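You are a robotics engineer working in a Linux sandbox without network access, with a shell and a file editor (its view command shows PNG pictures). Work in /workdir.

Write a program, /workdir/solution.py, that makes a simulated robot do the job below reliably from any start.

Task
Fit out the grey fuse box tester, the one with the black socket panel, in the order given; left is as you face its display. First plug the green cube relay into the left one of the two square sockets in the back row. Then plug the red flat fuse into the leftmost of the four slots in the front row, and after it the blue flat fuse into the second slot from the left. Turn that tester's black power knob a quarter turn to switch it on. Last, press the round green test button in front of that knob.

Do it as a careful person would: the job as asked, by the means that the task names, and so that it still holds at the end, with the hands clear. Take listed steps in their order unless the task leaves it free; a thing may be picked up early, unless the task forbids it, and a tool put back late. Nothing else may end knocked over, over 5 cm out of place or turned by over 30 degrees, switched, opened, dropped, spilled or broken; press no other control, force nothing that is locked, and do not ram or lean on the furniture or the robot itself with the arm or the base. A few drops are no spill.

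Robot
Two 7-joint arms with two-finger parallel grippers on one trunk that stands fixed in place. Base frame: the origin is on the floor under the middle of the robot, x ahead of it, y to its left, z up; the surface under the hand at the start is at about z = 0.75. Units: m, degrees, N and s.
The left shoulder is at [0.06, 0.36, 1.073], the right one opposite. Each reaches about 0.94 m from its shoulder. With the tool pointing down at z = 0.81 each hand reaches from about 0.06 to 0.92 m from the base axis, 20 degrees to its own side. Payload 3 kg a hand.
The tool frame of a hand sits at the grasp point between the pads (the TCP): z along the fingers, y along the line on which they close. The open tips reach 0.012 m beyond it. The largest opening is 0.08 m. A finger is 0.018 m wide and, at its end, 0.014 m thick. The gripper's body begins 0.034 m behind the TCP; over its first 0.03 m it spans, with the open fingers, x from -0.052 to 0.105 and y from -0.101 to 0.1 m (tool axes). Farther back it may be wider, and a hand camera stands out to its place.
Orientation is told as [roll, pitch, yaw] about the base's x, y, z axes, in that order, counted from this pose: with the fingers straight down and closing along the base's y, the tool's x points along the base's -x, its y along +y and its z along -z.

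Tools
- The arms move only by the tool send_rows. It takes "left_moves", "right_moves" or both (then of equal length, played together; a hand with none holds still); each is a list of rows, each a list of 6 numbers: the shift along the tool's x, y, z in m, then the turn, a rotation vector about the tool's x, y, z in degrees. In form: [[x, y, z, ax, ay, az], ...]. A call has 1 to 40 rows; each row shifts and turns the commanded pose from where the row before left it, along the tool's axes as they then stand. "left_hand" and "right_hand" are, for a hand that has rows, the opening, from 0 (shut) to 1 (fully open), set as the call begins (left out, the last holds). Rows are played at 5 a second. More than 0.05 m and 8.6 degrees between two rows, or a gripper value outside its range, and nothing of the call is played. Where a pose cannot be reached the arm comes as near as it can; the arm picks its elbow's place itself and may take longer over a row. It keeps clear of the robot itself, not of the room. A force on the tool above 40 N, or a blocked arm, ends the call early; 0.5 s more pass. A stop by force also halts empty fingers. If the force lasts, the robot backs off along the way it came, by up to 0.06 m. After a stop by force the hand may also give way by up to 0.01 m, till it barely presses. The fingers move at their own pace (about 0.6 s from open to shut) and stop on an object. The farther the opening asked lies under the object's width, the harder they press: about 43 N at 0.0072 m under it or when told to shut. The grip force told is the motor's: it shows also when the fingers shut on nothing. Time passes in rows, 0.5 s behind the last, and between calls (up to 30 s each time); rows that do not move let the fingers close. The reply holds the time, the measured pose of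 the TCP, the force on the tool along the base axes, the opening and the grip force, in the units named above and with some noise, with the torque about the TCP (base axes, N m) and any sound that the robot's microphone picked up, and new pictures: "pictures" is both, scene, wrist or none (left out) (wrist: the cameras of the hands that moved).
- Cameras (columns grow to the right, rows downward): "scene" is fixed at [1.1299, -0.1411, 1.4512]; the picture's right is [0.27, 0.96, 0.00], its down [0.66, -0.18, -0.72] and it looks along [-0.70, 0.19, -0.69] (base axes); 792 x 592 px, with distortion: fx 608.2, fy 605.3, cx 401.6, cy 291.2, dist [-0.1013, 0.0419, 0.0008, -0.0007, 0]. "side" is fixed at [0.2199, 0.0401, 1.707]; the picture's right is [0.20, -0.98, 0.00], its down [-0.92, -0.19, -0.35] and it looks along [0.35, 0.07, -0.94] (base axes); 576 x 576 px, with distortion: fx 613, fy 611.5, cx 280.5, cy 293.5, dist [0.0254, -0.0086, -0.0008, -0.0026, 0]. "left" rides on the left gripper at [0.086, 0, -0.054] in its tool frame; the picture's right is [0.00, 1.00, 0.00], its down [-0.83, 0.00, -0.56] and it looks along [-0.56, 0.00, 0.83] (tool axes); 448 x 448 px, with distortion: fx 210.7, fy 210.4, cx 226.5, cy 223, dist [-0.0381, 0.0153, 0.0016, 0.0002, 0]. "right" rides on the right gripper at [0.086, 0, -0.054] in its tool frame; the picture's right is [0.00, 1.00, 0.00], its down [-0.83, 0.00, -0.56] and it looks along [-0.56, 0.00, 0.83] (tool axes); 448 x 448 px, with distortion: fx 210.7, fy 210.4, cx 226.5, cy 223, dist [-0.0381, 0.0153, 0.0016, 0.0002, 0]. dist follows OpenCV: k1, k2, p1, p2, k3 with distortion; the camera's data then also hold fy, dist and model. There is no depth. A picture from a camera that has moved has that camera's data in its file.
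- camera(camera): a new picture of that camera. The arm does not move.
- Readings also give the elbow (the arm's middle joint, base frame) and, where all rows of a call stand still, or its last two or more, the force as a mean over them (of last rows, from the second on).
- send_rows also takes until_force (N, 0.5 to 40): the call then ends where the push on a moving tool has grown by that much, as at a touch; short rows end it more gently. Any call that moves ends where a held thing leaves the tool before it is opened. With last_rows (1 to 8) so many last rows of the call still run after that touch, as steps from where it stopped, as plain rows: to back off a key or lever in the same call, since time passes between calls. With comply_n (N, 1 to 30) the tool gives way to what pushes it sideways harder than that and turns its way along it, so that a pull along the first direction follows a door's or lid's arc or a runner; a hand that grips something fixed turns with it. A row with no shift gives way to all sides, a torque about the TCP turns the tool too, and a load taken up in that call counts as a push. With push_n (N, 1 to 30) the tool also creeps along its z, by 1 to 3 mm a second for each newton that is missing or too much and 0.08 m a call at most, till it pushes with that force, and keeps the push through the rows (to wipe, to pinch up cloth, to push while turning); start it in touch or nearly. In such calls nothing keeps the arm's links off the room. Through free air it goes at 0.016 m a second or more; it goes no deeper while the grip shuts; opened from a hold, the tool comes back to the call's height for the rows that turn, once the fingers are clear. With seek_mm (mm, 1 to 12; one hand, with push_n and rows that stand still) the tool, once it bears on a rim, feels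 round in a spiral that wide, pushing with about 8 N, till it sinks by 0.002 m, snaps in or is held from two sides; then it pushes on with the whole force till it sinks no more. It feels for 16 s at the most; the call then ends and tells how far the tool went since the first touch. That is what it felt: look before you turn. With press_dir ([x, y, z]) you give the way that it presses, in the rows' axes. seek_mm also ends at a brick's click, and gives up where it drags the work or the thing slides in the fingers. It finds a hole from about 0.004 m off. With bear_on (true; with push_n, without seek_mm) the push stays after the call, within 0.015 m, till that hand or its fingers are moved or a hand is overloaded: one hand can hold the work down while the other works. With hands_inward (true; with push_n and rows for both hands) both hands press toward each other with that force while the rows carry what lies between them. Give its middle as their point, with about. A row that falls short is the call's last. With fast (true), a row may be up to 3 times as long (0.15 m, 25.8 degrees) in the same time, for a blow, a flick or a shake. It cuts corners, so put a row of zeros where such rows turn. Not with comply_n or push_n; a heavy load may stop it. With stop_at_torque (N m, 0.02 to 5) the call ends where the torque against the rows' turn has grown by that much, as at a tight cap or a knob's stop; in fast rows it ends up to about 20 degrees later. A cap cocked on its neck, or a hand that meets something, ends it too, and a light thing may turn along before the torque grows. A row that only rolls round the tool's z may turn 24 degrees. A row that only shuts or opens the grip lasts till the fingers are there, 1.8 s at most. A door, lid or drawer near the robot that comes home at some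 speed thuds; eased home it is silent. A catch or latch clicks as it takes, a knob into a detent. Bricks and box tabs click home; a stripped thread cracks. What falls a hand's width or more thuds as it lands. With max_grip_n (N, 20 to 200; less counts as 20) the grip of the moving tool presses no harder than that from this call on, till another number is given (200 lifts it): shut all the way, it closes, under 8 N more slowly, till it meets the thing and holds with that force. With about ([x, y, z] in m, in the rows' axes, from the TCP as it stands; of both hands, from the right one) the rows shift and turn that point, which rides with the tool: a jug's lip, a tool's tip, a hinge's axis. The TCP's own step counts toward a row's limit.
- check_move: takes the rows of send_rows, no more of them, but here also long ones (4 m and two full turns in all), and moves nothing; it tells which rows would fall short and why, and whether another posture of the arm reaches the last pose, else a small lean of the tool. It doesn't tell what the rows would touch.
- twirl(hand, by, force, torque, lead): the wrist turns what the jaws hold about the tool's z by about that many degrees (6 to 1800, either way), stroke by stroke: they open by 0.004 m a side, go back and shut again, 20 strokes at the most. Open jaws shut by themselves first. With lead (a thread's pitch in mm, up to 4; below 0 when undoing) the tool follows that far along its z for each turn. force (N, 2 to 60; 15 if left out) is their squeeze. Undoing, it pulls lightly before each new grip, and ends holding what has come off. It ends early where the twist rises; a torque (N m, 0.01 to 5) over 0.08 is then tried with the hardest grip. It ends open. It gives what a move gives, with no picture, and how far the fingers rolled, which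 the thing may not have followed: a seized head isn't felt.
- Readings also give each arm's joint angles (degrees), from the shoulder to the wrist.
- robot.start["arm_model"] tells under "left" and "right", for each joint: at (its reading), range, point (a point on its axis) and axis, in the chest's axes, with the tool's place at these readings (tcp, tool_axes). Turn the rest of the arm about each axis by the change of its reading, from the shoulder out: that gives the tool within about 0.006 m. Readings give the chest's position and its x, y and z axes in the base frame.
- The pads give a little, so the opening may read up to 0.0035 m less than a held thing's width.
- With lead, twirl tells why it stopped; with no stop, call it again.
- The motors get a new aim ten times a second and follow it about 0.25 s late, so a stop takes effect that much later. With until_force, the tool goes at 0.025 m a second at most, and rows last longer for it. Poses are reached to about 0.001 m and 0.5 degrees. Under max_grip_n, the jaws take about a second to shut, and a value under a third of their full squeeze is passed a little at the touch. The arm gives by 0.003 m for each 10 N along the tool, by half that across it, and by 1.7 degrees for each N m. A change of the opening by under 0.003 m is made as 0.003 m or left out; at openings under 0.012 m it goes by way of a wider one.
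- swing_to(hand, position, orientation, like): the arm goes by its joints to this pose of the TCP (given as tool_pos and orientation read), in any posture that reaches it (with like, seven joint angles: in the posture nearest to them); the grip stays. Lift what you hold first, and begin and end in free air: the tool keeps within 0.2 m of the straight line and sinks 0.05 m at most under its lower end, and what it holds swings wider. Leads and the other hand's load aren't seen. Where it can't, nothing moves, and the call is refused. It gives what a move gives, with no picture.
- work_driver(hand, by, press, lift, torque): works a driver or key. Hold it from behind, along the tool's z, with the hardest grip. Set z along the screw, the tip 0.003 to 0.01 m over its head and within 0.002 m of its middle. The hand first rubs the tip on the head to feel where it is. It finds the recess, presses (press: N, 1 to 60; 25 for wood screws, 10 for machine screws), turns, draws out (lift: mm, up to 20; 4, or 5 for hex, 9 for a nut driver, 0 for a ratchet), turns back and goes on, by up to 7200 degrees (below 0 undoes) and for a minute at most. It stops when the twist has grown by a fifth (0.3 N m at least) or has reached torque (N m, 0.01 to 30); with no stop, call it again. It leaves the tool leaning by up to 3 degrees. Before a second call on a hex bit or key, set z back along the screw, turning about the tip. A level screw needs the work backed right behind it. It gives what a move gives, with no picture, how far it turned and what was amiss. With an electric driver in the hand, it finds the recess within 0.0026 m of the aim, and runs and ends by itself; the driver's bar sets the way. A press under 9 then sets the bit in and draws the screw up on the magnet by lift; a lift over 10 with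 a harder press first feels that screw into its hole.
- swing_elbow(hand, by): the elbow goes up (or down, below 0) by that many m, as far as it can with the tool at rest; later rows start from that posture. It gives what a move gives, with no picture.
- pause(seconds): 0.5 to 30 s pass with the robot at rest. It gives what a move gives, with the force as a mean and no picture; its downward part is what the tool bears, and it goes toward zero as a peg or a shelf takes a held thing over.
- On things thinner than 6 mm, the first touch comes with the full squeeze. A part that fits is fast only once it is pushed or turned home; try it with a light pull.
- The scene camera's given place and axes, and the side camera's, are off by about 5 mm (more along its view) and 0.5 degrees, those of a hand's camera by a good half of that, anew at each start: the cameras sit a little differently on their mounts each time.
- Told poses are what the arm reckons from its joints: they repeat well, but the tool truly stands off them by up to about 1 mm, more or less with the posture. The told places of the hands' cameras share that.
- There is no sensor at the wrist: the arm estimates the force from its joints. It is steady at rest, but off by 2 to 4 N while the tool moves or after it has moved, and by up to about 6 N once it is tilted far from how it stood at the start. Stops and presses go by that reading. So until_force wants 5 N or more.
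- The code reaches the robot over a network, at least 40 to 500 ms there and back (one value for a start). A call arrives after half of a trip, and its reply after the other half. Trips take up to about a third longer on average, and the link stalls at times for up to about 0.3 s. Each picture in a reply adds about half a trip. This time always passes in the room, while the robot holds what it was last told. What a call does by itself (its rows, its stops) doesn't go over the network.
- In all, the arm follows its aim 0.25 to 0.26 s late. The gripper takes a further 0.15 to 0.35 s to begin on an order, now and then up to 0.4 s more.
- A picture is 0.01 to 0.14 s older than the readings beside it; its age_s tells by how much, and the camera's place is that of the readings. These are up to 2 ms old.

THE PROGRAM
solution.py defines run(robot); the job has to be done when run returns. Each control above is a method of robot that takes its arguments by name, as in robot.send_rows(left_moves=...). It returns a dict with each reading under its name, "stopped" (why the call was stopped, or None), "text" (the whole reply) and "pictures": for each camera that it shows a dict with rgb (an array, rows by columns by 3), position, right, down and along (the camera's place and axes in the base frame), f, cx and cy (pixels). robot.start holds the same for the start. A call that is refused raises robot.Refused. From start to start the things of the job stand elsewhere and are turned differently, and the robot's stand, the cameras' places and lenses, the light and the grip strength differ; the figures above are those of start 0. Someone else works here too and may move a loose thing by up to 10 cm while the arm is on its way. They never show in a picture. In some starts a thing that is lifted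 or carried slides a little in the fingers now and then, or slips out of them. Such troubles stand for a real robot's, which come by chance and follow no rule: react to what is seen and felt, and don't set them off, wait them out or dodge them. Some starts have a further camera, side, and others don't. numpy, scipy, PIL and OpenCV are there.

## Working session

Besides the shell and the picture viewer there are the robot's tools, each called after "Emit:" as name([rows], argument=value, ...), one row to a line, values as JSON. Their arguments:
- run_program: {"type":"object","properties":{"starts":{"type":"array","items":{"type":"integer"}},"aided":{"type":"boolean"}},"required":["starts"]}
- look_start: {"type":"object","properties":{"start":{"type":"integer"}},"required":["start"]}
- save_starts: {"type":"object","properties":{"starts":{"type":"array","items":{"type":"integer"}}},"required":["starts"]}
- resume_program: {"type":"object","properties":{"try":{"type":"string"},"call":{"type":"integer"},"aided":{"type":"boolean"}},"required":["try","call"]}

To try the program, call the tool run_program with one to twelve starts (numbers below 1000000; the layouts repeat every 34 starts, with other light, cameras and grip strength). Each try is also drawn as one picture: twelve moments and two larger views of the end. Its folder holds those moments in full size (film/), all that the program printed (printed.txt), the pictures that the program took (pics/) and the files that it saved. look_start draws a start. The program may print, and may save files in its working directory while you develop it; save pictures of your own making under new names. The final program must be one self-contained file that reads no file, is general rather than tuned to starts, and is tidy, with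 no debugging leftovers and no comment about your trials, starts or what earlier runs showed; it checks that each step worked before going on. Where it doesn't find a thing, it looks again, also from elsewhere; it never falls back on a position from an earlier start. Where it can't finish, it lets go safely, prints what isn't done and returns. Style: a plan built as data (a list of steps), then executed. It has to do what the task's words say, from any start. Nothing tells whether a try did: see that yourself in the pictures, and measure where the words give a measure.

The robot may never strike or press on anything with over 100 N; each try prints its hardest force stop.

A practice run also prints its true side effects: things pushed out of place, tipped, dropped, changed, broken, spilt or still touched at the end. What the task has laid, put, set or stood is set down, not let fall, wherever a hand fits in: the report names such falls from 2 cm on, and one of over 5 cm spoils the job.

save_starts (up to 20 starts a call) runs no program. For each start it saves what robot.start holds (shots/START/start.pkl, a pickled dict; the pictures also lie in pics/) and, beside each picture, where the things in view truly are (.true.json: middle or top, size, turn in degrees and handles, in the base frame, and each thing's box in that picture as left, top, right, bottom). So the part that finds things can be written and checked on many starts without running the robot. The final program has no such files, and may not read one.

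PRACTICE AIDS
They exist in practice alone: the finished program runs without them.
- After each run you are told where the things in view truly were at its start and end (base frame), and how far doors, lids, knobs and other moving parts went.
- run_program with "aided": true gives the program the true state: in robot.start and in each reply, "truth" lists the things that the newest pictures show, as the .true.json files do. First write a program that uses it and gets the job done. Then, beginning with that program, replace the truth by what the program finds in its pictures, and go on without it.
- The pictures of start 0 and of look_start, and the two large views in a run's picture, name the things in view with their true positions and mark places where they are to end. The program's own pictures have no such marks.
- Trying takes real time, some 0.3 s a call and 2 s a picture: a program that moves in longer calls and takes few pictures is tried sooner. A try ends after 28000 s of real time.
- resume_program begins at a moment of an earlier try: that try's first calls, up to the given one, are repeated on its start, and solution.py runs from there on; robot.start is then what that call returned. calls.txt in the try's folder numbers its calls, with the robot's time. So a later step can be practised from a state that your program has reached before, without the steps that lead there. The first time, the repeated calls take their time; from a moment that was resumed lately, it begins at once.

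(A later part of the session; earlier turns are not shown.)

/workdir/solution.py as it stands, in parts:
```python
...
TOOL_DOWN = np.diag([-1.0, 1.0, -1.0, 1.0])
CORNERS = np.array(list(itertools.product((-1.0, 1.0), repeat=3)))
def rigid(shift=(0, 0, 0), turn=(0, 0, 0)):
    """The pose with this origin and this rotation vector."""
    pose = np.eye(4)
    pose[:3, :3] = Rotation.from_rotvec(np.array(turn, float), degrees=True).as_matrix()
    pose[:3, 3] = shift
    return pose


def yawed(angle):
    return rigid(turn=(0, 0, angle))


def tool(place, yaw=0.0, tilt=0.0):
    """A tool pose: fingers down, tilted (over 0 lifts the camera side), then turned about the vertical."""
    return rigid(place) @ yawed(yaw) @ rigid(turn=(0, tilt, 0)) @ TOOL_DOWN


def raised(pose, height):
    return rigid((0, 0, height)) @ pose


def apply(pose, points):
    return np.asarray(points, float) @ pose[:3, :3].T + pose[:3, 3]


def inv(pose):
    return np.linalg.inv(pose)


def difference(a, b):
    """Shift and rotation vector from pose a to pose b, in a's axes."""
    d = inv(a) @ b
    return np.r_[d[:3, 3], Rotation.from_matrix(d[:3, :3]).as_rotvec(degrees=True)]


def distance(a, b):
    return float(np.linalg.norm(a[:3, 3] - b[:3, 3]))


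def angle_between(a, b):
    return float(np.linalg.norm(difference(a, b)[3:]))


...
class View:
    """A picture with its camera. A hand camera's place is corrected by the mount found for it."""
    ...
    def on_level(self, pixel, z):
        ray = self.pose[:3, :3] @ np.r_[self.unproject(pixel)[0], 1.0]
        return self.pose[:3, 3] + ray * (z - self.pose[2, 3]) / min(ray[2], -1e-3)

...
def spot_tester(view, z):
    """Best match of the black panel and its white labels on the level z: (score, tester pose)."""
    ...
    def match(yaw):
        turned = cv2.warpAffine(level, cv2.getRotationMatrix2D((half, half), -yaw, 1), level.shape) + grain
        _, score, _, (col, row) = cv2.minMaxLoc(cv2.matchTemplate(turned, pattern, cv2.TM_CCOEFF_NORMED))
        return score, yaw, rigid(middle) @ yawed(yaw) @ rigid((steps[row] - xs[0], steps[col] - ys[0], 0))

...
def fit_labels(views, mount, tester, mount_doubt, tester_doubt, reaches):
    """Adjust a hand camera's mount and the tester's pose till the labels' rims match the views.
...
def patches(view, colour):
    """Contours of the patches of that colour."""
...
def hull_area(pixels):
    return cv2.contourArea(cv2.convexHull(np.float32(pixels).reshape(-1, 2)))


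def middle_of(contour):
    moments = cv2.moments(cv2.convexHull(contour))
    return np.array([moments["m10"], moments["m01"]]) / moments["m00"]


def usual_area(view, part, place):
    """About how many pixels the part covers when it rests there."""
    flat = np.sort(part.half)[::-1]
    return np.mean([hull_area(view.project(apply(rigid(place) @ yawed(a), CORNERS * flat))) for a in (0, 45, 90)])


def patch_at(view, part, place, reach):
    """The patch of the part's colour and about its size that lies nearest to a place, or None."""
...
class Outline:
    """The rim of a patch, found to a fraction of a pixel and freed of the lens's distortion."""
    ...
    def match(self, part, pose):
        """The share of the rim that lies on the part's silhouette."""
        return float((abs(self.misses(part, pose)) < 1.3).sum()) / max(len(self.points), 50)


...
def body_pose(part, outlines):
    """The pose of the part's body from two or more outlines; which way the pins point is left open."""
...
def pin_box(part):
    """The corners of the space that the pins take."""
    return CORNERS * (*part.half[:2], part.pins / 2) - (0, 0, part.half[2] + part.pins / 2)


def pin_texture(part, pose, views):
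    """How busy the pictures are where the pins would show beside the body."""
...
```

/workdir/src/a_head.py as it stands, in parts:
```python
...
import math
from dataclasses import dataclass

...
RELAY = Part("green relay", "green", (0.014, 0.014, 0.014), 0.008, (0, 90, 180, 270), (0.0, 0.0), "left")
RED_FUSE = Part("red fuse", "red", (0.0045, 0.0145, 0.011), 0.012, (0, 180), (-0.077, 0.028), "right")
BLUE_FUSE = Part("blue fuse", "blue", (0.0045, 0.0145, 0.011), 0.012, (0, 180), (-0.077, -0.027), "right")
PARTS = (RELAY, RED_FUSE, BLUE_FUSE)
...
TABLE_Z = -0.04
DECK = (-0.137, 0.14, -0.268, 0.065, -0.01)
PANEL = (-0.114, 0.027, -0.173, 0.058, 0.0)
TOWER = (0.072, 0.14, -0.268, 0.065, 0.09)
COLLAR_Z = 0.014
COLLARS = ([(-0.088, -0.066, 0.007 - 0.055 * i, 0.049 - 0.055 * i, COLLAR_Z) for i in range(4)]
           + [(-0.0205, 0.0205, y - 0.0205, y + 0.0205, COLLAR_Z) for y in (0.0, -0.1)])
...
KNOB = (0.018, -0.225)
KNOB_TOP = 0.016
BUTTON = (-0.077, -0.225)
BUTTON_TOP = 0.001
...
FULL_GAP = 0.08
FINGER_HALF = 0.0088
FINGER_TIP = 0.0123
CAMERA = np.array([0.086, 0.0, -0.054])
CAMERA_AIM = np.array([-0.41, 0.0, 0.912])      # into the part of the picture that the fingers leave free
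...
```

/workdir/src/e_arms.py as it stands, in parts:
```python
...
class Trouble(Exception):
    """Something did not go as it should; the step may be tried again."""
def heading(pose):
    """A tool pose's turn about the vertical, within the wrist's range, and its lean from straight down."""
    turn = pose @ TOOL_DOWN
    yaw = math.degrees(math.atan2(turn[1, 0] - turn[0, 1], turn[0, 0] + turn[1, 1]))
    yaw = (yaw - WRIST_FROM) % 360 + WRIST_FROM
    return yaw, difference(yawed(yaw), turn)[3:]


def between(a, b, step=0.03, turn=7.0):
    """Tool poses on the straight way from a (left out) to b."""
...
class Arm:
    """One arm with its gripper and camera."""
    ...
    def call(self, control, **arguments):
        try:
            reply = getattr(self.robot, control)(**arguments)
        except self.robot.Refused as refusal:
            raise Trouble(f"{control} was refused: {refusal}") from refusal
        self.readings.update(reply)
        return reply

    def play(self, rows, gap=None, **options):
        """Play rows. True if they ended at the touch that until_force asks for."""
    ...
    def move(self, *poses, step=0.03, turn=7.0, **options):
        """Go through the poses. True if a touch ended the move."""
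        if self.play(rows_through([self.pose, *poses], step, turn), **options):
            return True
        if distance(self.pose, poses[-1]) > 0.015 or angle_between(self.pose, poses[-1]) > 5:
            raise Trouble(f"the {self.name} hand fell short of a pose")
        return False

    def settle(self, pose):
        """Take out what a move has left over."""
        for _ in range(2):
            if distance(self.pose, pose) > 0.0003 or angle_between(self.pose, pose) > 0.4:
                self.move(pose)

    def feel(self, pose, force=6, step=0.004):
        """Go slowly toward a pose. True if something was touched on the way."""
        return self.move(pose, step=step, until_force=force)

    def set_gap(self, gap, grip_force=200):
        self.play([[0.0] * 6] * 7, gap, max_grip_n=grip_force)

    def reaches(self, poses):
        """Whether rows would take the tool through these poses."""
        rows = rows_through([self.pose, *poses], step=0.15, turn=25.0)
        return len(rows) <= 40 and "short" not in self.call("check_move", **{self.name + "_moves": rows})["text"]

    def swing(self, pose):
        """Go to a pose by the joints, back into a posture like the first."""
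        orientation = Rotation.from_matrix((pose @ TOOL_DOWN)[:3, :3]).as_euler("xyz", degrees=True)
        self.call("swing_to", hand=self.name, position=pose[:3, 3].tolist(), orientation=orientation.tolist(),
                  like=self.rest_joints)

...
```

```bash
cd /workdir; python3 - <<'E'
s=open('src/e_arms.py').read()
s=s.replace('''        return len(rows) <= 40 and "short" not in self.call("check_move", **{self.name + "_moves": rows})["text"]
''','''        return len(rows) <= 40 and "fall short" not in self.call("check_move", **{self.name + "_moves": rows})["text"]
''')
open('src/e_arms.py','w').write(s)
E
cat > src/f_plan.py <<'E'


# ---------------------------------------------------------------- room and grasps

def lattice(xs, ys, zs):
    return np.array(list(itertools.product(xs, ys, zs)), float)


def finger_points(gap):
    return np.concatenate([lattice((-FINGER_HALF, 0, FINGER_HALF),
                                   np.outer((-1, 1), gap / 2 + np.linspace(0, 0.014 + 0.28 * (FINGER_TIP - z), 3)).ravel(),
                                   (z,)) for z in np.linspace(-0.034, FINGER_TIP, 9)])


HAND_POINTS = np.concatenate([
    lattice((-0.02, 0, 0.02), np.linspace(-0.102, 0.102, 15), (-0.034,)),                   # palm
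    lattice((-0.032, 0.032), np.linspace(-0.104, 0.104, 15), (-0.055, -0.075, -0.1)),       # body
    lattice((-0.052, -0.04), (-0.017, 0, 0.017), (-0.045, -0.065, -0.085)),                 # block on its back
    lattice((0.05, 0.07, 0.09, 0.105), (-0.024, 0, 0.024), (-0.059, -0.085)),               # camera
    lattice((0.075,), (-0.024, 0, 0.024), (-0.04,)),
    lattice((-0.05, 0, 0.05), (-0.05, 0, 0.05), (-0.13, -0.17, -0.21, -0.26))])             # wrist
PAD_POINTS = lattice(np.linspace(-0.008, 0.008, 9), (0,), np.linspace(-0.005, 0.011, 9))


def part_points(part):
    return np.concatenate([CORNERS * part.half, pin_box(part) * (0.5, 0.7, 1)])


class Room:
    """What the hands have to keep clear of: table, tester and the parts where they were last seen."""

    def __init__(self, tester):
        self.tester = tester
        self.places = {}

    @property
    def table(self):
        return self.tester[2, 3] + TABLE_Z

    def local(self, points):
        return apply(inv(self.tester), points)

    def boxes(self, but):
        boxes = [DECK, PANEL, TOWER, *COLLARS]
        for part, pose in self.places.items():
            if part is not but:
                points = self.local(apply(pose, part_points(part)))
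                (x0, y0, _), (x1, y1, top) = points.min(axis=0), points.max(axis=0)
                boxes.append((x0, x1, y0, y1, top))
        return np.array(boxes).T

    def clearance(self, points, but=None, floor=TABLE_Z):
        x, y, z = self.local(points).T[..., None]
        x0, x1, y0, y1, top = self.boxes(but)
        beside = np.maximum(np.maximum(x0 - x, x - x1), np.maximum(y0 - y, y - y1)) - 0.001
        return min(np.maximum(beside, z - top).min(), z.min() - floor)

    def fits(self, pose, gap, but):
        """Whether the hand has room at that tool pose."""
        return (self.clearance(apply(pose, finger_points(gap)), but) > 0.0005
                and self.clearance(apply(pose, HAND_POINTS), but) > 0.003)

    def way(self, start, goal, part=None, held=None):
        """Tool poses from start to goal: up as far as needed, across, and down."""
        if np.linalg.norm((goal - start)[:2, 3]) < 0.01 and angle_between(start, goal) < 8:
            return [goal]
        points = np.concatenate([HAND_POINTS, finger_points(FULL_GAP), finger_points(0)]
                                + ([] if held is None else [apply(held, part_points(part))]))
        for level in min(start[2, 3], goal[2, 3]) + np.arange(0, 0.3, 0.015):
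            a, b = (raised(p, max(0, level - p[2, 3])) for p in (start, goal))
            across = np.concatenate([apply(p, points) for p in [a, *between(a, b, 0.015)]])
            if self.clearance(across, None if held is None else part, CLUTTER_Z) > 0.012:
                break
        return [p for p, end in ((a, start), (b, goal)) if distance(p, end) > 0.001] + [goal]

    def seat(self, part):
        return self.tester @ rigid((*part.socket, part.pins + part.half[2]))

    def free_spot(self, part, near):
        """A place on the table in front of the tester, well away from the other parts."""
        others = [p[:3, 3] for other, p in self.places.items() if other is not part]
        spots = apply(self.tester, lattice((-0.23, -0.3), np.arange(-0.18, 0.19, 0.03), (TABLE_Z,)))
        return max(spots, key=lambda s: min([0.12] + [np.linalg.norm(s - o) for o in others])
                   - 0.02 * np.linalg.norm(s - near))


@dataclass
class Transfer:
    """One pick and place: the tool's poses at both ends."""
    pick: np.ndarray
    place: np.ndarray
    width: float        # of the part between the pads
    gap: float          # of the open fingers
    on_floor: bool      # the fingertips go right down to what the part lies on
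    to_socket: bool


def grasps(part, pose):
    """Tool poses that take the part by two sides: (cost, tool pose, width, on_floor)."""
    floor = apply(pose, part_points(part))[:, 2].min()
    for quarter, tilt in itertools.product((0, 90, 180, 270), range(-180, 180, 10)):
        axes = pose @ yawed(quarter) @ tool((0, 0, 0), 0, tilt)
        if abs(axes[2, 1]) > 0.6 or axes[2, 2] > -0.55:
            continue
        width = 2 * part.half[0 if quarter % 180 else 1]
        up = np.array([0, 0, 1.0]) - axes[2, 1] * axes[:3, 1]
        for side, (height, dislike) in itertools.product((0, 0.005, -0.005), ((0.008, 0), (0, 0.5), (0.014, 0.5))):
            grasp = pose @ yawed(quarter) @ tool((side, 0, height), 0, tilt)
            lift = max(0.0, floor + TIP_ROOM - apply(grasp, finger_points(width))[:, 2].min())
            grasp[:3, 3] += lift * up / up[2]
            touching = (abs(apply(inv(pose) @ grasp, PAD_POINTS)) <= part.half).all(axis=1).mean()
            if touching > 0.12:
                yield dislike + 80 * abs(side) - touching + awkwardness(grasp, 60), grasp, width, lift > 0


def awkwardness(pose, lean_scale):
    yaw, lean = heading(pose)
    return abs(yaw - 10) / 120 + np.linalg.norm(lean) / lean_scale


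def goals(room, part, pose, pins_known):
    """Where the part may go next: (cost, pose, to_socket). Where its socket can't be had, the table serves."""
    if pins_known:
        for turn in part.fits:
            yield 0, room.seat(part) @ yawed(turn), True
    spot = room.free_spot(part, pose[:3, 3])
    lying = [rigid(turn=(0, 90, 0)) @ yawed(turn) for turn in part.fits]
    if part is RELAY:
        rests = [(10, yawed(a)) for a in part.fits] + [(20, yawed(a) @ r) for a in (0, 90, 180, 270) for r in lying]
    else:
        rests = [(10 if a == -90 else 20, yawed(a) @ r) for a in (-90, 0, 90, 180) for r in lying]
    for cost, rest in rests:
        rest[:3, :3] = room.tester[:3, :3] @ rest[:3, :3]
        yield cost, rigid(spot - (0, 0, apply(rest, part_points(part))[:, 2].min())) @ rest, False


def transfers(room, part, pose, pins_known):
    """Transfers for which the hand has room at both ends, the best first."""
    ends = list(goals(room, part, pose, pins_known))
    options = []
    for cost, grasp, width, on_floor in grasps(part, pose):
        for margin, dislike in ((0.016, 0), (0.008, 1)):
            if room.fits(grasp, width + margin, part):
                for end_cost, end, to_socket in ends:
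                    place = end @ inv(pose) @ grasp
                    if abs(place[2, 1]) < 0.6 and place[2, 2] < -0.55:
                        options.append((cost + dislike + end_cost + awkwardness(place, 30),
                                        Transfer(grasp, place, width, width + margin, on_floor, to_socket)))
                break
    for _, transfer in sorted(options, key=lambda option: option[0]):
        if room.fits(transfer.place, transfer.width + RELEASE, part):
            yield transfer
E
cat >> src/a_head.py <<'E'
TIP_ROOM = 0.0008       # left between the fingertips and the surface under a flat part
RELEASE = 0.007         # how much wider than a part the fingers open to let go of it
CLUTTER_Z = -0.002      # other things on the table stay under this level of the tester's frame
E
cat > src/g_job.py <<'E'


# ---------------------------------------------------------------- the job

LOOKS = [(yaw, tilt) for tilt in (-5, 12, -22) for yaw in (-45, 45, 0, -80, 80)]
PROBES = [(0, 0), (1, 0), (-1, 0), (0, 1), (0, -1), (1, 1), (-1, -1), (1, -1), (-1, 1), (2, 0), (-2, 0), (0, 2), (0, -2)]


class Job:
    def __init__(self, robot):
        self.robot = robot
        readings = dict(robot.start)
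        self.arms = {name: Arm(robot, name, readings) for name in ("left", "right")}
        self.arm = None         # the arm at work; the other one is parked
        self.room = None
        self.views = [View(p) for p in robot.start["pictures"].values()]    # recent ones, the newest last
        self.load = None        # (part, its pose in the tool's frame, transfer) while one is held
        self.blocked = []       # tool poses at which a grasp met something

    # ---- getting about

    def park(self, arm):
        if self.room:
            arm.move(raised(arm.pose, max(0.0, self.room.table + 0.2 - arm.pose[2, 3])))
        home = tool((0.45, 0.47 if arm.name == "left" else -0.47, 1.1))
        try:
            arm.move(home, step=0.045, gap=FULL_GAP)
        except Trouble:
            arm.swing(home)

    def use(self, name):
        """Put that arm to work."""
        arm = self.arms[name]
        if arm is not self.arm:
            self.park(self.arms["right" if name == "left" else "left"])
            self.arm = arm
        if arm.mount is None and self.room:
            self.calibrate()
        return arm

    def travel(self, goal, **options):
        self.arm.move(*self.room.way(self.arm.pose, goal, *(self.load or ())[:2]), **options)

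    def look(self):
        self.views = self.views[-9:] + [self.arm.look()]
        return self.views[-1]

    def go_look(self, place, looks, span):
        """Look at a place from the first of the (yaw, tilt) pairs that the arm has room and reach for."""
        for yaw, tilt in looks:
            pose = tool(place, heading(self.room.tester @ TOOL_DOWN)[0] + yaw, tilt) @ rigid(-CAMERA - span * CAMERA_AIM)
            if (self.room.clearance(apply(pose, np.r_[HAND_POINTS, finger_points(FULL_GAP)])) > 0.02
                    and self.arm.reaches(self.room.way(self.arm.pose, pose))):
                self.travel(pose, gap=FULL_GAP, step=0.04)
                self.arm.play([[0.0] * 6])
                return self.look()
        return None

    def glance(self):
        """New pictures from the fixed cameras."""
        for name in self.robot.start["pictures"]:
            if name not in self.arms:
                self.views.append(View(self.robot.camera(camera=name)["pictures"][name]))

    def survey(self, name):
        """Pictures of the table from high up on that hand's side."""
        arm, side = self.use(name), 1 if name == "left" else -1
        self.park(arm)
        for x, y, tilt in ((0.42, 0.12, 30), (0.42, 0.38, 30), (0.62, 0.3, 10), (0.62, 0.0, 10)):
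            pose = tool((x, side * y, 1.04), 0, tilt)
            if arm.reaches([pose]):
                arm.move(pose, step=0.045)
                arm.play([[0.0] * 6])
                self.look()

    # ---- the tester

    def find_tester(self):
        for search in (None, "left", "right"):
            if search:
                self.survey(search)
            score, pose = max((spot_tester(view, TABLE_HEIGHT - TABLE_Z) for view in self.views), key=lambda s: s[0])
            if score > 0.7:
                self.room = Room(pose)
                return
        raise Trouble("the tester is not to be seen")

    def calibrate(self):
        """Find how the working hand's camera sits and where exactly the tester stands, from its labels."""
        side = 1 if self.arm.name == "left" else -1
        aim = apply(self.room.tester, (-0.075, -0.055 + 0.02 * side, 0))
        views = [self.go_look(aim, [(yaw * side, tilt - d) for d in (0, 10, 20)], span)
                 for yaw, tilt, span in ((-65, 5, 0.19), (0, -20, 0.17), (0, 24, 0.19), (65, 5, 0.19))]
        views = [view for view in views if view]
        if len(views) < 3:
            raise Trouble(f"the {self.arm.name} hand can't get to look at the tester")
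        score, rough = spot_tester(views[1], self.room.tester[2, 3])
        mount, tester, share = fit_labels(views, np.eye(4), rough if score > 0.7 else self.room.tester,
                                          (0.003, 0.4), (0.01, 2.0), (8, 6, 4, 3, 2))
        if share < 0.45:
            raise Trouble("the tester's labels are not where they should be")
        self.arm.mount, self.room.tester = mount, tester

    def tester_in(self, view):
        """The tester's pose as the arm reckons it in the posture of that view."""
        _, tester, share = fit_labels([view], self.arm.mount, self.room.tester, (1e-6, 1e-4), (0.0005, 0.1), (3, 2))
        return tester if share > 0.15 else self.room.tester

    # ---- finding parts

    def sightings(self, part):
        """Places where recent pictures show something of the part's colour and size, the likeliest first."""
        found = []
        for age, view in enumerate(reversed(self.views)):
            for contour in patches(view, part.colour):
                place = view.on_level(middle_of(contour), self.room.table + 0.015)
                x, y, _ = self.room.local(place)
                if DECK[0] < x < DECK[1] and DECK[2] < y < DECK[3]:
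                    place = view.on_level(middle_of(contour), self.room.tester[2, 3] + 0.012)
                size = cv2.contourArea(contour) / max(usual_area(view, part, place), 1)
                if x < DECK[1] and place[0] > 0.15 and abs(y) < 0.6 and 0.3 < size < 2:
                    solid = cv2.contourArea(contour) / hull_area(contour)
                    far = np.linalg.norm(place - self.room.places[part][:3, 3]) if part in self.room.places else 0
                    found.append((abs(math.log(size / 0.9)) + 2 * (1 - solid) + 0.03 * age + far, place))
        return [place for _, place in sorted(found, key=lambda f: f[0])]

    def observe(self, part, place):
        """Outlines of the part from two sides, if it is at or near that place."""
        def hidden(look):
            ray = tool((0, 0, 0), *look)[:3, :3] @ CAMERA_AIM
            return self.room.clearance(place - (0, 0, 0.008) - np.outer(np.arange(0.03, 0.15, 0.005), ray), part) < 0

        looks, outlines = sorted(LOOKS, key=hidden), []
        for reach in (0.13, 0.04):
            view = self.go_look(place, looks, 0.17)
            patch = view and patch_at(view, part, place, reach)
            if patch is None:
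                return []
            outlines.append(Outline(view, patch))
            place = view.on_level(middle_of(patch), place[2])
            looks = [look for look in looks if abs(look[0] - heading(self.arm.pose)[0]) > 40]
        return outlines

    def is_seated(self, part, outlines):
        """Whether the outlines show the part standing in its socket, all the way down."""
        top = part.pins + 2 * part.half[2]
        shown = replace(part, half=(*part.half[:2], (top - COLLAR_Z) / 2))
        seat = self.room.tester @ rigid((*part.socket, (top + COLLAR_Z) / 2))
        pose, _ = fit_part(shown, outlines, seat, (0.003, 0.003, 0.003, 6, 8, 4))
        off = abs(difference(seat, pose))
        return min(o.match(shown, pose) for o in outlines) > 0.5 and (off < (0.006, 0.004, 0.002, 10, 18, 10)).all()

    def with_pins(self, part, pose, outlines):
        """The body's pose turned so that the pins lie along -z, and whether that is sure."""
        under = apply(pose, CORNERS * part.half)[:, 2].min() - self.room.table
        if part is RELAY:
            turns = [pose @ rigid(turn=t) for t in ((0, 0, 0), (180, 0, 0), (90, 0, 0), (-90, 0, 0), (0, 90, 0), (0, -90, 0))]
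        else:
            turns = [pose, pose @ rigid(turn=(180, 0, 0))]
        upright, upended = max(turns, key=lambda t: t[2, 2]), min(turns, key=lambda t: t[2, 2])
        if upright[2, 2] > 0.95 and abs(under - part.pins) < 0.004:
            return upright, True
        level = [(pin_texture(part, t, [o.view for o in outlines]), t) for t in turns if abs(t[2, 2]) < 0.7]
        if not level:
            return (upended, True) if under < 0.004 else (upright, False)
        (busy, best), (calm, _) = sorted(level, key=lambda t: -t[0])[:2]
        if part is RELAY and under < 0.004 and busy < 1.5 * calm:
            return upended, True
        return best, under < 0.004

    def examine(self, part, place):
        """Look closely at a place. Gives None, "seated", or the part's pose and whether its pins were made out."""
        shoulder = (0.06, 0.36 if part.hand == "left" else -0.36)
        own = np.linalg.norm(place[:2] - shoulder) < 0.83
        self.use(part.hand if own else "left" if part.hand == "right" else "right")
        outlines = self.observe(part, place)
        if not outlines:
            return None
        if self.is_seated(part, outlines):
            self.room.places[part] = self.room.seat(part)
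            return "seated"
        pose = body_pose(part, outlines)
        matches = [o.match(part, pose) for o in outlines]
        if np.mean(matches) < 0.55 or apply(pose, CORNERS * part.half)[:, 2].min() < self.room.table - 0.004:
            return None
        pose, sure = self.with_pins(part, pose, outlines)
        self.room.places[part] = pose
        return pose, sure

    def locate(self, part):
        """Find the part: where it last was, where pictures show it, and then by looking round."""
        last = [self.room.places[part][:3, 3]] if part in self.room.places else []
        other = "left" if part.hand == "right" else "right"
        for search in (None, part.hand, other):
            if search:
                self.views = []
                self.survey(search)
                self.park(self.arm)
                self.glance()
            tried = []
            for _ in range(4):
                fresh = [p for p in last + self.sightings(part) if all(np.linalg.norm((p - t)[:2]) > 0.025 for t in tried)]
                if not fresh:
                    break
                tried.append(fresh[0])
                found = self.examine(part, fresh[0])
                if found:
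                    return found
            last = []
        raise Trouble(f"the {part.name} is not to be seen")

    def note_others(self, part):
        """Keep track of where the parts lie that are still to come."""
        for other in PARTS[PARTS.index(part) + 1:]:
            for place in self.sightings(other)[:1]:
                self.room.places[other] = rigid(place - (0, 0, 0.01), (90, 0, 0)) @ yawed(90)

    # ---- handling parts

    def choose(self, part, pose, sure):
        """The best transfer that the working arm can reach."""
        hopeless = []
        for transfer in transfers(self.room, part, pose, sure):
            if any(distance(transfer.pick, b) < 0.02 and angle_between(transfer.pick, b) < 25 for b in self.blocked):
                continue
            if any(angle_between(transfer.pick, h.pick) < 15 and angle_between(transfer.place, h.place) < 15
                   and transfer.to_socket == h.to_socket for h in hopeless):
                continue
            above, over = raised(transfer.pick, HOVER), raised(transfer.place, HOVER)
            if self.arm.reaches([*self.room.way(self.arm.pose, above), transfer.pick,
                                 *self.room.way(transfer.pick, over, part, inv(transfer.pick) @ pose), transfer.place]):
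                return transfer
            hopeless.append(transfer)
            if len(hopeless) > 25:
                break
        self.park(self.arm)
        raise Trouble(f"there is no way to take the {part.name}")

    def pick(self, part, pose, transfer):
        arm = self.arm
        held = inv(transfer.pick) @ pose
        self.travel(raised(transfer.pick, HOVER), gap=transfer.gap)
        arm.settle(raised(transfer.pick, HOVER))
        view = self.look()
        patch = patch_at(view, part, pose[:3, 3], 0.015)
        if patch is None:
            raise Trouble(f"the {part.name} has moved")
        outline = Outline(view, patch)
        seen, _ = fit_part(part, [outline], pose, (0.002, 0.002, 0.0002, 0.2, 0.2, 2))
        if outline.match(part, seen) < 0.4 or distance(seen, pose) > 0.005 or angle_between(seen, pose) > 8:
            raise Trouble(f"the {part.name} has moved")
        grasp = seen @ inv(held)
        arm.settle(raised(grasp, HOVER))
        touched = arm.feel(raised(grasp, -0.004 if transfer.on_floor else 0), step=0.004)
        short = arm.pose[2, 3] - grasp[2, 3]
        if touched and short > 0.003:
            self.blocked.append(grasp)
            raise Trouble(f"the hand met something on its way down to the {part.name}")
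        if touched and transfer.on_floor:
            seen = raised(seen, short + TIP_ROOM)
            arm.move(raised(arm.pose, TIP_ROOM))
        arm.set_gap(0)
        if not -0.004 < arm.gap - transfer.width < 0.002:
            arm.set_gap(transfer.gap)
            raise Trouble(f"the fingers did not close on the {part.name}")
        shift = difference(held, inv(arm.pose) @ seen)[:3]
        held[:3, 3] += (held[:3, :3] @ shift) * (1, 0, 1)
        self.load = (part, held, transfer)

    def see_load(self):
        """Where the held part shows in the tool's frame, and the view."""
        part, held, transfer = self.load
        if abs(self.arm.gap - transfer.width) > 0.004:
            raise Trouble(f"the {part.name} is no longer held as it was")
        view, pose = self.look(), self.arm.pose
        patch = patch_at(view, part, (pose @ held)[:3, 3], 0.025)
        if patch is None:
            raise Trouble(f"the {part.name} doesn't show between the fingers")
        seen, _ = fit_part(part, [Outline(view, patch)], pose @ held, (0.004, 0.001, 0.004, 0.5, 5, 0.5), pose)
        return inv(pose) @ seen, view

    def let_go(self):
        part, held, transfer = self.load
        self.room.places[part] = self.arm.pose @ held
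        self.arm.set_gap(transfer.width + RELEASE)
        self.load = None
        self.arm.move(raised(self.arm.pose, HOVER), step=0.01)

    def set_down(self, place):
        """Lower the held part at that tool pose till it rests, and let go."""
        self.travel(raised(place, 0.025))
        self.arm.feel(raised(place, -0.012), step=0.003)
        self.let_go()

    def insert(self):
        arm, (part, held, transfer) = self.arm, self.load
        at_first, _ = self.see_load()
        seat = inv(self.room.tester) @ transfer.place @ held
        seat = rigid(self.room.local(self.room.seat(part)[:3, 3]), (0, 0, 90 * round(heading(seat @ TOOL_DOWN)[0] / 90)))
        self.travel(raised(transfer.place, COLLAR_Z + 0.016))
        arm.settle(raised(transfer.place, COLLAR_Z + 0.016))
        for dx, dy in PROBES:
            now, view = self.see_load()
            tester = self.tester_in(view)
            target = tester @ rigid((0.0016 * dx, 0.0016 * dy, 0)) @ seat @ inv(held)
            arm.settle(raised(target, COLLAR_Z + 0.005))
            arm.feel(raised(target, -0.004), step=0.002)
            if arm.pose[2, 3] - target[2, 3] < 0.004:
                self.let_go()
                return
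            arm.move(raised(target, COLLAR_Z + 0.016))
        raise Trouble(f"the {part.name} doesn't go into its socket")

    def recover(self):
        """After a trouble: put back what is held and get the hand clear."""
        if self.load and self.arm.gap > 0.004:
            self.set_down(self.load[2].pick)
        elif self.arm:
            self.load = None
            self.arm.move(raised(self.arm.pose, 0.04))

    def plug_in(self, part):
        """Bring the part into its socket, by way of the table where it lies badly, till it is seen seated."""
        for _ in range(4):
            found = self.locate(part)
            if found == "seated":
                return
            self.note_others(part)
            transfer = self.choose(part, *found)
            self.pick(part, found[0], transfer)
            if transfer.to_socket:
                self.insert()
            else:
                self.set_down(transfer.place)
        raise Trouble(f"the {part.name} is still not in its socket")

    # ---- the controls

    def knob_grip(self, yaw, back=0.0, side=0.0):
        """The tool pose astride the knob's bar. The hand leans away from the display tower."""
        return self.room.tester @ rigid((*KNOB, 0)) @ yawed(yaw) @ tool((-0.003 - back, side, KNOB_TOP + 0.002), 0, -25)

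    def switch_on(self):
        """Turn the knob clockwise as far as the tower lets the hand go, then push its tail on to the stop."""
        arm, first, last, gap = self.use("right"), 38, -22, 0.024
        self.travel(raised(self.knob_grip(first, back=0.008), 0.035), gap=gap)
        arm.settle(raised(self.knob_grip(first, back=0.008), 0.035))
        if arm.feel(self.knob_grip(first)) and distance(arm.pose, self.knob_grip(first)) > 0.003:
            raise Trouble("the fingers don't get down beside the knob")
        arm.settle(self.knob_grip(first))
        arm.set_gap(0, grip_force=20)
        if not 0.006 < arm.gap < 0.016:
            arm.set_gap(gap)
            raise Trouble("the fingers did not close on the knob")
        arm.move(*(self.knob_grip(yaw) for yaw in np.linspace(first, last, 16)[1:]))
        arm.set_gap(gap)
        arm.move(self.knob_grip(last, back=0.02), step=0.005)
        arm.settle(self.knob_grip(last, back=0.02, side=0.003))
        arm.feel(self.knob_grip(last, back=0.02, side=0.014), force=12, step=0.0007)
        arm.move(self.knob_grip(last, back=0.02, side=0.003), raised(self.knob_grip(last, back=0.02), 0.05), step=0.01)
        self.go_look(apply(self.room.tester, (*KNOB, KNOB_TOP)), [(0, 10), (0, -5), (0, -20)], 0.15)

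    def press_test(self):
        arm = self.use("right")
        touch = self.room.tester @ tool((*BUTTON, BUTTON_TOP + FINGER_TIP))
        self.travel(raised(touch, 0.02), gap=0)
        arm.settle(raised(touch, 0.006))
        for force in (10, 15, 15):
            arm.feel(raised(touch, -0.02), force=force, step=0.001)
            pressed = touch[2, 3] - arm.pose[2, 3] > 0.004
            if pressed:
                break
        arm.move(raised(touch, 0.05), step=0.01)
        if not pressed:
            raise Trouble("the test button did not go down")
        self.go_look(apply(self.room.tester, (0.02, -0.12, 0.03)), [(0, -20)], 0.2)


PLAN = [
    ("find the tester", Job.find_tester, ()),
    ("plug in the green relay", Job.plug_in, (RELAY,)),
    ("plug in the red fuse", Job.plug_in, (RED_FUSE,)),
    ("plug in the blue fuse", Job.plug_in, (BLUE_FUSE,)),
    ("turn the power knob", Job.switch_on, ()),
    ("press the test button", Job.press_test, ()),
]


def run(robot):
    job = Job(robot)
    for number, (title, step, arguments) in enumerate(PLAN):
        for _ in range(6):
            try:
                step(job, *arguments)
                print("done:", title)
                break
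            except Trouble as trouble:
                print(f"{title}: {trouble}")
                job.recover()
        else:
            print("not done:", "; ".join(t for t, _, _ in PLAN[number:]))
            break
    job.park(job.arm)
E
sed -i 's/^from dataclasses import dataclass$/from dataclasses import dataclass, replace/' src/a_head.py
cat >> src/a_head.py <<'E'
HOVER = 0.045
TABLE_HEIGHT = 0.75
E
cat > dev/tail.py <<'E'


# ======== development recorder
import pickle as _pk, traceback as _tb
_LOG=[];_OUT=open('out.txt','w');_TRUTH=[[]]
def _say(*a): print(*a,file=_OUT,flush=True)
def _f(v,k=1,d=1): return np.round(np.asarray(v,float)*k,d).tolist()
def _d(a,b): return _f(difference(a,b)*[1000,1000,1000,1,1,1])
class _Rec:
    def __init__(s,r): s._r=r;s.start=r.start;s.Refused=r.Refused;_LOG.append(('start',{},r.start));s.t=0
    def __getattr__(s,n):
        def f(**k):
            rep=getattr(s._r,n)(**k);_LOG.append((n,k,rep))
            if rep.get('truth'): _TRUTH[0]=rep['truth']
            if n=='check_move' and 'fall short' in rep['text']: _say('   #%d'%(len(_LOG)-1),rep['text'][:130].replace('\n',' '))
            if n=='send_rows':
                h='left' if 'left_moves' in k else 'right'
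                ex=[l[:90] for l in rep['text'].split('\n') if l.startswith('heard') or 'out of reach' in l]
                if rep['stopped'] or ex: _say('   #%d t%.0f'%(len(_LOG)-1,rep['t']),h[0],rep[h+'_tool_pos'],rep[h+'_contact_force'],rep[h+'_finger_gap'],(rep['stopped'] or '').replace('the force on the tool changed by as much as was asked','touch')[:110].split(';')[0],ex or '')
            return rep
        return f
def _true(part,p):
    c=[t for t in _TRUTH[0] if t['name']==('cube relay' if part is RELAY else 'flat-pin fuse')]
    if not c: return ''
    m=apply(p,(0,0,-part.pins/2));t=min(c,key=lambda t:np.linalg.norm(t['centre']-m))
    return 'err %s yaw %s tilt %s'%(_f(m-t['centre'],1000),t['yaw'],t['tilt'])
def _desc(p): return '%s z-axis %s y-yaw %.1f'%(_f(p[:3,3],1,4),_f(p[:3,2],1,2),math.degrees(math.atan2(p[1,1],p[0,1])))
def _wrap(cls,name,after):
    old=getattr(cls,name)
    def new(s,*a,**k):
        r=old(s,*a,**k)
        try: after(s,r,*a)
        except Exception: _say(_tb.format_exc())
        return r
    setattr(cls,name,new)
def _n(): return '#%d'%(len(_LOG)-1)
_wrap(Job,'calibrate',lambda s,r:(_say(_n(),'calib',s.arm.name,_d(np.eye(4),s.arm.mount),'tester',_f(s.room.tester[:3,3],1,4),_d(np.eye(4),s.room.tester)[5]),_LOG[-1][1].update(calib=(s.arm.name,s.arm.mount,s.room.tester))))
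_wrap(Job,'examine',lambda s,r,part,place:_say(_n(),'examine',part.name,_f(place,1,3),r if r is None or r=='seated' else (_desc(r[0]),r[1],_true(part,r[0]))))
_wrap(Job,'choose',lambda s,r,part,*a:_say(_n(),'choose',[(round(heading(p)[0]),_f(heading(p)[1],1,0)[:2]) for p in (r.pick,r.place)],_f((inv(a[0])@r.pick)[:3,3],1000),r.gap,r.on_floor,r.to_socket))
_wrap(Job,'pick',lambda s,r,part,*a:_say(_n(),'picked gap',s.arm.gap,'held',_f(s.load[1][:3,3],1000),_true(part,s.arm.pose@s.load[1])))
_wrap(Job,'see_load',lambda s,r:_say(_n(),'load seen-held',_d(s.load[1],r[0]),'belief',_true(s.load[0],s.arm.pose@s.load[1])))
_wrap(Job,'tester_in',lambda s,r,v:_say(_n(),'tester_in',_d(s.room.tester,r)))
_lg=Job.let_go
def _let(s):
    p=s.arm.pose@s.load[1];_say(_n(),'let go: vs seat',_f(p[:3,3]-s.room.seat(s.load[0])[:3,3],1000),_true(s.load[0],p));_lg(s)
Job.let_go=_let
_fp=fit_part
def fit_part(part,outlines,guess,doubt,*a):
    r=_fp(part,outlines,guess,doubt,*a)
    if doubt[0]!=0.01: _say('      fit',_d(guess,r[0]),'match',[round(o.match(part,r[0]),2) for o in outlines]) if distance(guess,r[0])<0.02 else 0
    return r
_run=run
def print(*a,**k):
    import builtins
    if 'file' not in k: _say('>>',*a)
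    else: builtins.print(*a,**k)
def run(robot):
    try: _run(_Rec(robot))
    except BaseException: _say(_tb.format_exc());raise
    finally: _pk.dump(_LOG,open('log.pkl','wb'))
E
cat > dev/b.sh <<'E'
#!/bin/bash
cd /workdir; cat src/[a-g]_*.py dev/tail.py $@ > solution.py; python3 -c "import ast;ast.parse(open('solution.py').read())"
E
chmod +x dev/b.sh; dev/b.sh
cat > dev/t2.py <<'E'
import time,glob,json
exec(''.join(open(f).read() for f in sorted(glob.glob('src/[a-g]_*.py'))))
room=Room(rigid((0.672,0.01,0.79)))
room.places[BLUE_FUSE]=rigid((0.4,-0.143,0.7545),(90,0,0))@yawed(90)
def show(part,p,sure=True):
    t0=time.time();r=next(transfers(room,part,p,sure),None)
    print(part.name,None if r is None else ([(round(heading(q)[0]),heading(q)[1].round().tolist()[:2]) for q in (r.pick,r.place)],((inv(p)@r.pick)[:3,3]*1000).round(1),r.gap,r.on_floor,r.to_socket,r.place[:3,3].round(3)),'%.1f'%(time.time()-t0))
for dy,dx,yaw in((.091,-.062,126),(.094,-.014,-166),(.106,.013,-114),(.2,-.2,45),(.088,0,45),(.1,.06,45)): show(RELAY,room.tester@rigid((dx,dy,-0.018))@yawed(yaw))
for a in (0,90,180,270): show(RELAY,room.tester@rigid((-.2,.1,-0.026))@yawed(a)@rigid(turn=(0,90,0)))
show(RELAY,room.tester@rigid((-.2,.1,-0.026))@rigid(turn=(0,180,0)))
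for a in (-90,-45,0,45,90,135,180,-135): show(RED_FUSE,room.tester@rigid((-.272,-.033,-0.0355))@yawed(a)@rigid(turn=(0,90,0)))
show(RED_FUSE,room.tester@rigid((-.272,-.033,-0.0255))@rigid(turn=(90,0,0)))
show(RED_FUSE,room.tester@rigid((-.272,-.10,-0.0355))@yawed(-90)@rigid(turn=(0,90,0)))
show(RED_FUSE,room.tester@rigid((-.16,-.10,-0.0355))@yawed(-90)@rigid(turn=(0,90,0)))
show(RED_FUSE,room.tester@rigid((-.043,-.0,0.0045))@yawed(-90)@rigid(turn=(0,90,0)),False)
show(RED_FUSE,room.tester@rigid((-.107,-.0,0.0045))@yawed(-90)@rigid(turn=(0,90,0)),False)
E
python3 dev/t2.py
```

```text
green relay ([(-54, [0.0, 0.0]), (0, [0.0, 0.0])], array([5., 0., 8.]), 0.036000000000000004, False, True, array([0.667, 0.01 , 0.82 ])) 0.3
green relay ([(-76, [0.0, 0.0]), (0, [0.0, 0.0])], array([ 0., -0.,  8.]), 0.044, False, True, array([0.672, 0.01 , 0.82 ])) 0.4
green relay ([(-24, [0.0, 0.0]), (0, [0.0, 0.0])], array([0., 0., 8.]), 0.044, False, True, array([0.672, 0.01 , 0.82 ])) 0.4
green relay ([(45, [0.0, 0.0]), (0, [0.0, 0.0])], array([-0.,  0.,  8.]), 0.044, False, True, array([0.672, 0.01 , 0.82 ])) 0.5
green relay None 0.3
green relay ([(-45, [-0.0, -30.0]), (0, [-0.0, -30.0])], array([0., 5., 8.]), 0.044, False, True, array([0.667, 0.01 , 0.82 ])) 0.3
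green relay ([(0, [0.0, 0.0]), (0, [0.0, 0.0])], array([0., 0., 8.]), 0.044, False, False, array([0.45 , 0.1  , 0.764])) 0.2
green relay ([(90, [0.0, 50.0]), (0, [0.0, -40.0])], array([-1.4,  0. , 14. ]), 0.044, np.True_, True, array([0.671, 0.01 , 0.826])) 0.2
green relay ([(180, [0.0, 50.0]), (0, [0.0, -40.0])], array([-1.4,  0. , 14. ]), 0.044, np.True_, True, array([0.671, 0.01 , 0.826])) 0.2
green relay ([(90, [0.0, 0.0]), (0, [0.0, -0.0])], array([0., 0., 8.]), 0.044, False, False, array([0.434, 0.1  , 0.764])) 0.2
green relay None 0.4
red fuse ([(-90, [0.0, 50.0]), (0, [0.0, -40.0])], array([-10.9,   0. ,   8. ]), 0.045, np.True_, True, array([0.584, 0.038, 0.821])) 0.2
red fuse ([(-45, [0.0, 50.0]), (0, [0.0, -40.0])], array([-10.9,   0. ,   8. ]), 0.045, np.True_, True, array([0.584, 0.038, 0.821])) 0.1
red fuse ([(0, [0.0, 50.0]), (0, [0.0, -40.0])], array([-10.9,   0. ,   8. ]), 0.045, np.True_, True, array([0.584, 0.038, 0.821])) 0.2
red fuse ([(45, [-0.0, 50.0]), (0, [-0.0, -40.0])], array([-10.9,   0. ,   8. ]), 0.045, np.True_, True, array([0.584, 0.038, 0.821])) 0.2
red fuse ([(90, [0.0, 50.0]), (0, [0.0, -40.0])], array([-10.9,   0. ,   8. ]), 0.045, np.True_, True, array([0.584, 0.038, 0.821])) 0.1
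red fuse ([(135, [0.0, 50.0]), (0, [-0.0, -40.0])], array([-10.9,  -0. ,   8. ]), 0.045, np.True_, True, array([0.584, 0.038, 0.821])) 0.2
red fuse ([(180, [0.0, 50.0]), (0, [0.0, -40.0])], array([-10.9,   0. ,   8. ]), 0.045, np.True_, True, array([0.584, 0.038, 0.821])) 0.2
red fuse ([(225, [-0.0, 50.0]), (0, [0.0, -40.0])], array([-10.9,   0. ,   8. ]), 0.045, np.True_, True, array([0.584, 0.038, 0.821])) 0.1
red fuse ([(-90, [-0.0, 50.0]), (-90, [0.0, -40.0])], array([0. , 0.9, 8. ]), 0.025, np.True_, True, array([0.595, 0.039, 0.821])) 0.1
red fuse ([(-90, [0.0, 50.0]), (0, [0.0, -40.0])], array([-10.9,   0. ,   8. ]), 0.045, np.True_, True, array([0.584, 0.038, 0.821])) 0.1
red fuse None 0.1
red fuse None 0.1
red fuse None 0.1
```

Emit:
run_program(starts=[10], aided=true)

```text
start 10: the program ran to its end; ended at 135 s after 110 calls; force stops 0; side effects: none; picture: runs/013_start10/film.png
truly, at the start (base frame, m): cube relay middle [0.61, 0.101, 0.768], turned 126.0 degrees; fuse box tester horn relay socket top [0.672, 0.01, 0.79], turned -90.0 degrees; flat-pin fuse middle [0.4, -0.017, 0.754], turned 180.0 degrees; fuse box tester ten-amp slot top [0.595, 0.038, 0.79], turned -90.0 degrees; flat-pin fuse middle [0.4, -0.137, 0.754], turned 180.0 degrees; fuse box tester fifteen-amp slot top [0.595, -0.017, 0.79], turned -90.0 degrees; fuse box tester power switch middle [0.69, -0.215, 0.793], turned to 0.0 degrees (shut 0.0, open 90.0); fuse box tester test button middle [0.595, -0.215, 0.786], slid to -0.0 (shut 0.0, open 0.005); fuse box tester ten-amp contact middle [0.595, 0.038, 0.791], slid to -0.0 (shut 0.0, open 0.002); fuse box tester fifteen-amp contact middle [0.595, -0.017, 0.791], slid to -0.0 (shut 0.0, open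 0.002); fuse box tester thirty-amp contact middle [0.595, -0.127, 0.791], slid to -0.0 (shut 0.0, open 0.002); fuse box tester twenty-amp contact middle [0.595, -0.072, 0.791], slid to -0.0 (shut 0.0, open 0.002); flat-pin fuse middle [0.655, -0.336, 0.754], turned -74.0 degrees; flat-pin fuse middle [0.654, -0.398, 0.754], turned -104.0 degrees; wire bundle middle [0.57, -0.48, 0.758], turned 179.0 degrees; flat-pin fuse middle [0.705, -0.352, 0.754], turned -106.0 degrees
truly, at the end (base frame, m): cube relay middle [0.61, 0.101, 0.768], turned 126.0 degrees; fuse box tester horn relay socket top [0.672, 0.01, 0.79], turned -90.0 degrees; flat-pin fuse middle [0.4, -0.017, 0.754], turned 180.0 degrees; fuse box tester ten-amp slot top [0.595, 0.038, 0.79], turned -90.0 degrees; flat-pin fuse middle [0.4, -0.137, 0.754], turned 180.0 degrees; fuse box tester fifteen-amp slot top [0.595, -0.017, 0.79], turned -90.0 degrees; fuse box tester power switch middle [0.69, -0.215, 0.793], turned to 0.0 degrees (shut 0.0, open 90.0); fuse box tester test button middle [0.595, -0.215, 0.786], slid to -0.0 (shut 0.0, open 0.005); continuity tester test button middle [0.595, 0.485, 0.791], slid to -0.0 (shut 0.0, open 0.005); wire bundle middle [0.57, -0.48, 0.758], turned 179.0 degrees; wire bundle middle [0.57, -0.53, 0.758], turned -179.0 degrees; wire bundle middle [0.57, -0.58, 0.758], turned -179.0 degrees; continuity tester power switch middle [0.69, 0.485, 0.798], turned to 0.0 degrees (shut 0.0, open 90.0); taping machine winding ring middle [0.46, -0.751, 0.834], turned to -0.0 degrees (shut 0.0, open 360.0); taping machine carriage middle [0.516, -0.751, 0.825], slid to 0.0 (shut 0.0, open 0.098); taping machine hood middle [0.461, -0.801, 0.873], turned to -0.0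 degrees (shut 0.0, open 85.0)
truly, parts that move: fuse box tester power switch turns from 0 (shut) to 90 (open) degrees: 0 at the start, 0 to 0 on the way, 0 at the end; fuse box tester test button slides from 0 (shut) to 5 (open) mm: -0 at the start, -0 to -0 on the way, -0 at the end; fuse box tester ten-amp contact slides from 0 (shut) to 2 (open) mm: -0 at the start, -0 to -0 on the way, -0 at the end; fuse box tester fifteen-amp contact slides from 0 (shut) to 2 (open) mm: -0 at the start, -0 to -0 on the way, -0 at the end; fuse box tester thirty-amp contact slides from 0 (shut) to 2 (open) mm: -0 at the start, -0 to -0 on the way, -0 at the end; fuse box tester twenty-amp contact slides from 0 (shut) to 2 (open) mm: -0 at the start, -0 to -0 on the way, -0 at the end; taping machine winding ring turns from 0 (shut) to 360 (open) degrees: -0 at the start, -0 to -0 on the way, -0 at the end; taping machine carriage slides from 0 (shut) to 98 (open) mm: 0 at the start, 0 to 0 on the way, 0 at the end
```

```bash
cd /workdir; cat $(ls -d runs/*|tail -1)/out.txt | cut -c1-230 | head -90
```

```text
>> done: find the tester
#18 calib left [-1.9, -4.8, -3.4, -0.3, 0.4, -0.2] tester [0.6707, 0.0097, 0.7903] 0.1
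#26 examine green relay [0.613, 0.102, 0.765] ('[0.6089, 0.1007, 0.7713] z-axis [-0.0, -0.02, 1.0] y-yaw 125.8', True, 'err [-1.0, -0.2, -0.7] yaw 126.0 tilt 0')
#27 choose [(-54, [1.0, 1.0]), (0, [0.0, -0.0])] [0.0, 5.0, 8.0] 0.036000000000000004 False True
      fit [0.4, -1.5, -0.1, -0.0, 0.1, 0.8] match [0.89]
   #34 t39 l [0.607, 0.1038, 0.7926] [-0.7, 1.1, 0.0] 0.0363 stopped in row 11 (left hand): touch 
>> plug in the green relay: the hand met something on its way down to the green relay
#43 examine green relay [0.609, 0.101, 0.771] ('[0.6089, 0.1006, 0.7716] z-axis [-0.02, -0.01, 1.0] y-yaw 127.0', True, 'err [-1.0, -0.4, -0.4] yaw 126.0 tilt 0')
#44 choose [(127, [-1.0, -0.0]), (0, [0.0, -0.0])] [-0.0, 5.0, 8.0] 0.036000000000000004 False True
      fit [-0.3, -0.4, -0.2, -0.0, 0.0, -1.7] match [0.74]
   #51 t57 l [0.6055, 0.1039, 0.7929] [-0.4, 0.2, 1.6] 0.0363 stopped in row 11 (left hand): touch 
>> plug in the green relay: the hand met something on its way down to the green relay
#60 examine green relay [0.609, 0.101, 0.772] ('[0.6089, 0.1003, 0.7715] z-axis [-0.02, -0.01, 1.0] y-yaw 126.6', True, 'err [-1.0, -0.6, -0.5] yaw 126.0 tilt 0')
#61 choose [(-54, [1.0, -40.0]), (0, [0.0, -40.0])] [0.0, 5.0, 14.0] 0.044 False True
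      fit [0.6, -2.7, 0.0, 0.1, 0.1, 0.6] match [0.94]
   #68 t80 l [0.6081, 0.1016, 0.7954] [1.9, 2.4, 2.5] 0.0441 stopped in row 11 (left hand): touch 
>> plug in the green relay: the hand met something on its way down to the green relay
#77 examine green relay [0.609, 0.1, 0.771] ('[0.6089, 0.1003, 0.7715] z-axis [-0.02, -0.02, 1.0] y-yaw 126.8', True, 'err [-1.0, -0.7, -0.5] yaw 126.0 tilt 0')
#78 choose [(126, [-2.0, 40.0]), (180, [-0.0, 40.0])] [-0.0, 5.0, 14.0] 0.036000000000000004 False True
      fit [0.1, -0.1, -0.1, 0.1, -0.0, -0.3] match [0.78]
   #85 t100 l [0.6052, 0.1042, 0.7901] [1.8, 3.0, 1.2] 0.0355 stopped in row 12 (left hand): touch 
>> plug in the green relay: the hand met something on its way down to the green relay
#94 examine green relay [0.609, 0.1, 0.772] ('[0.6089, 0.1004, 0.7712] z-axis [-0.0, -0.01, 1.0] y-yaw 126.1', True, 'err [-1.1, -0.6, -0.8] yaw 126.0 tilt 0')
>> plug in the green relay: there is no way to take the green relay
#105 examine green relay [0.609, 0.1, 0.771] ('[0.6088, 0.1002, 0.7714] z-axis [-0.0, -0.01, 1.0] y-yaw 126.4', True, 'err [-1.2, -0.8, -0.6] yaw 126.0 tilt 0')
>> plug in the green relay: there is no way to take the green relay
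>> not done: plug in the green relay; plug in the red fuse; plug in the blue fuse; turn the power knob; press the test button
```

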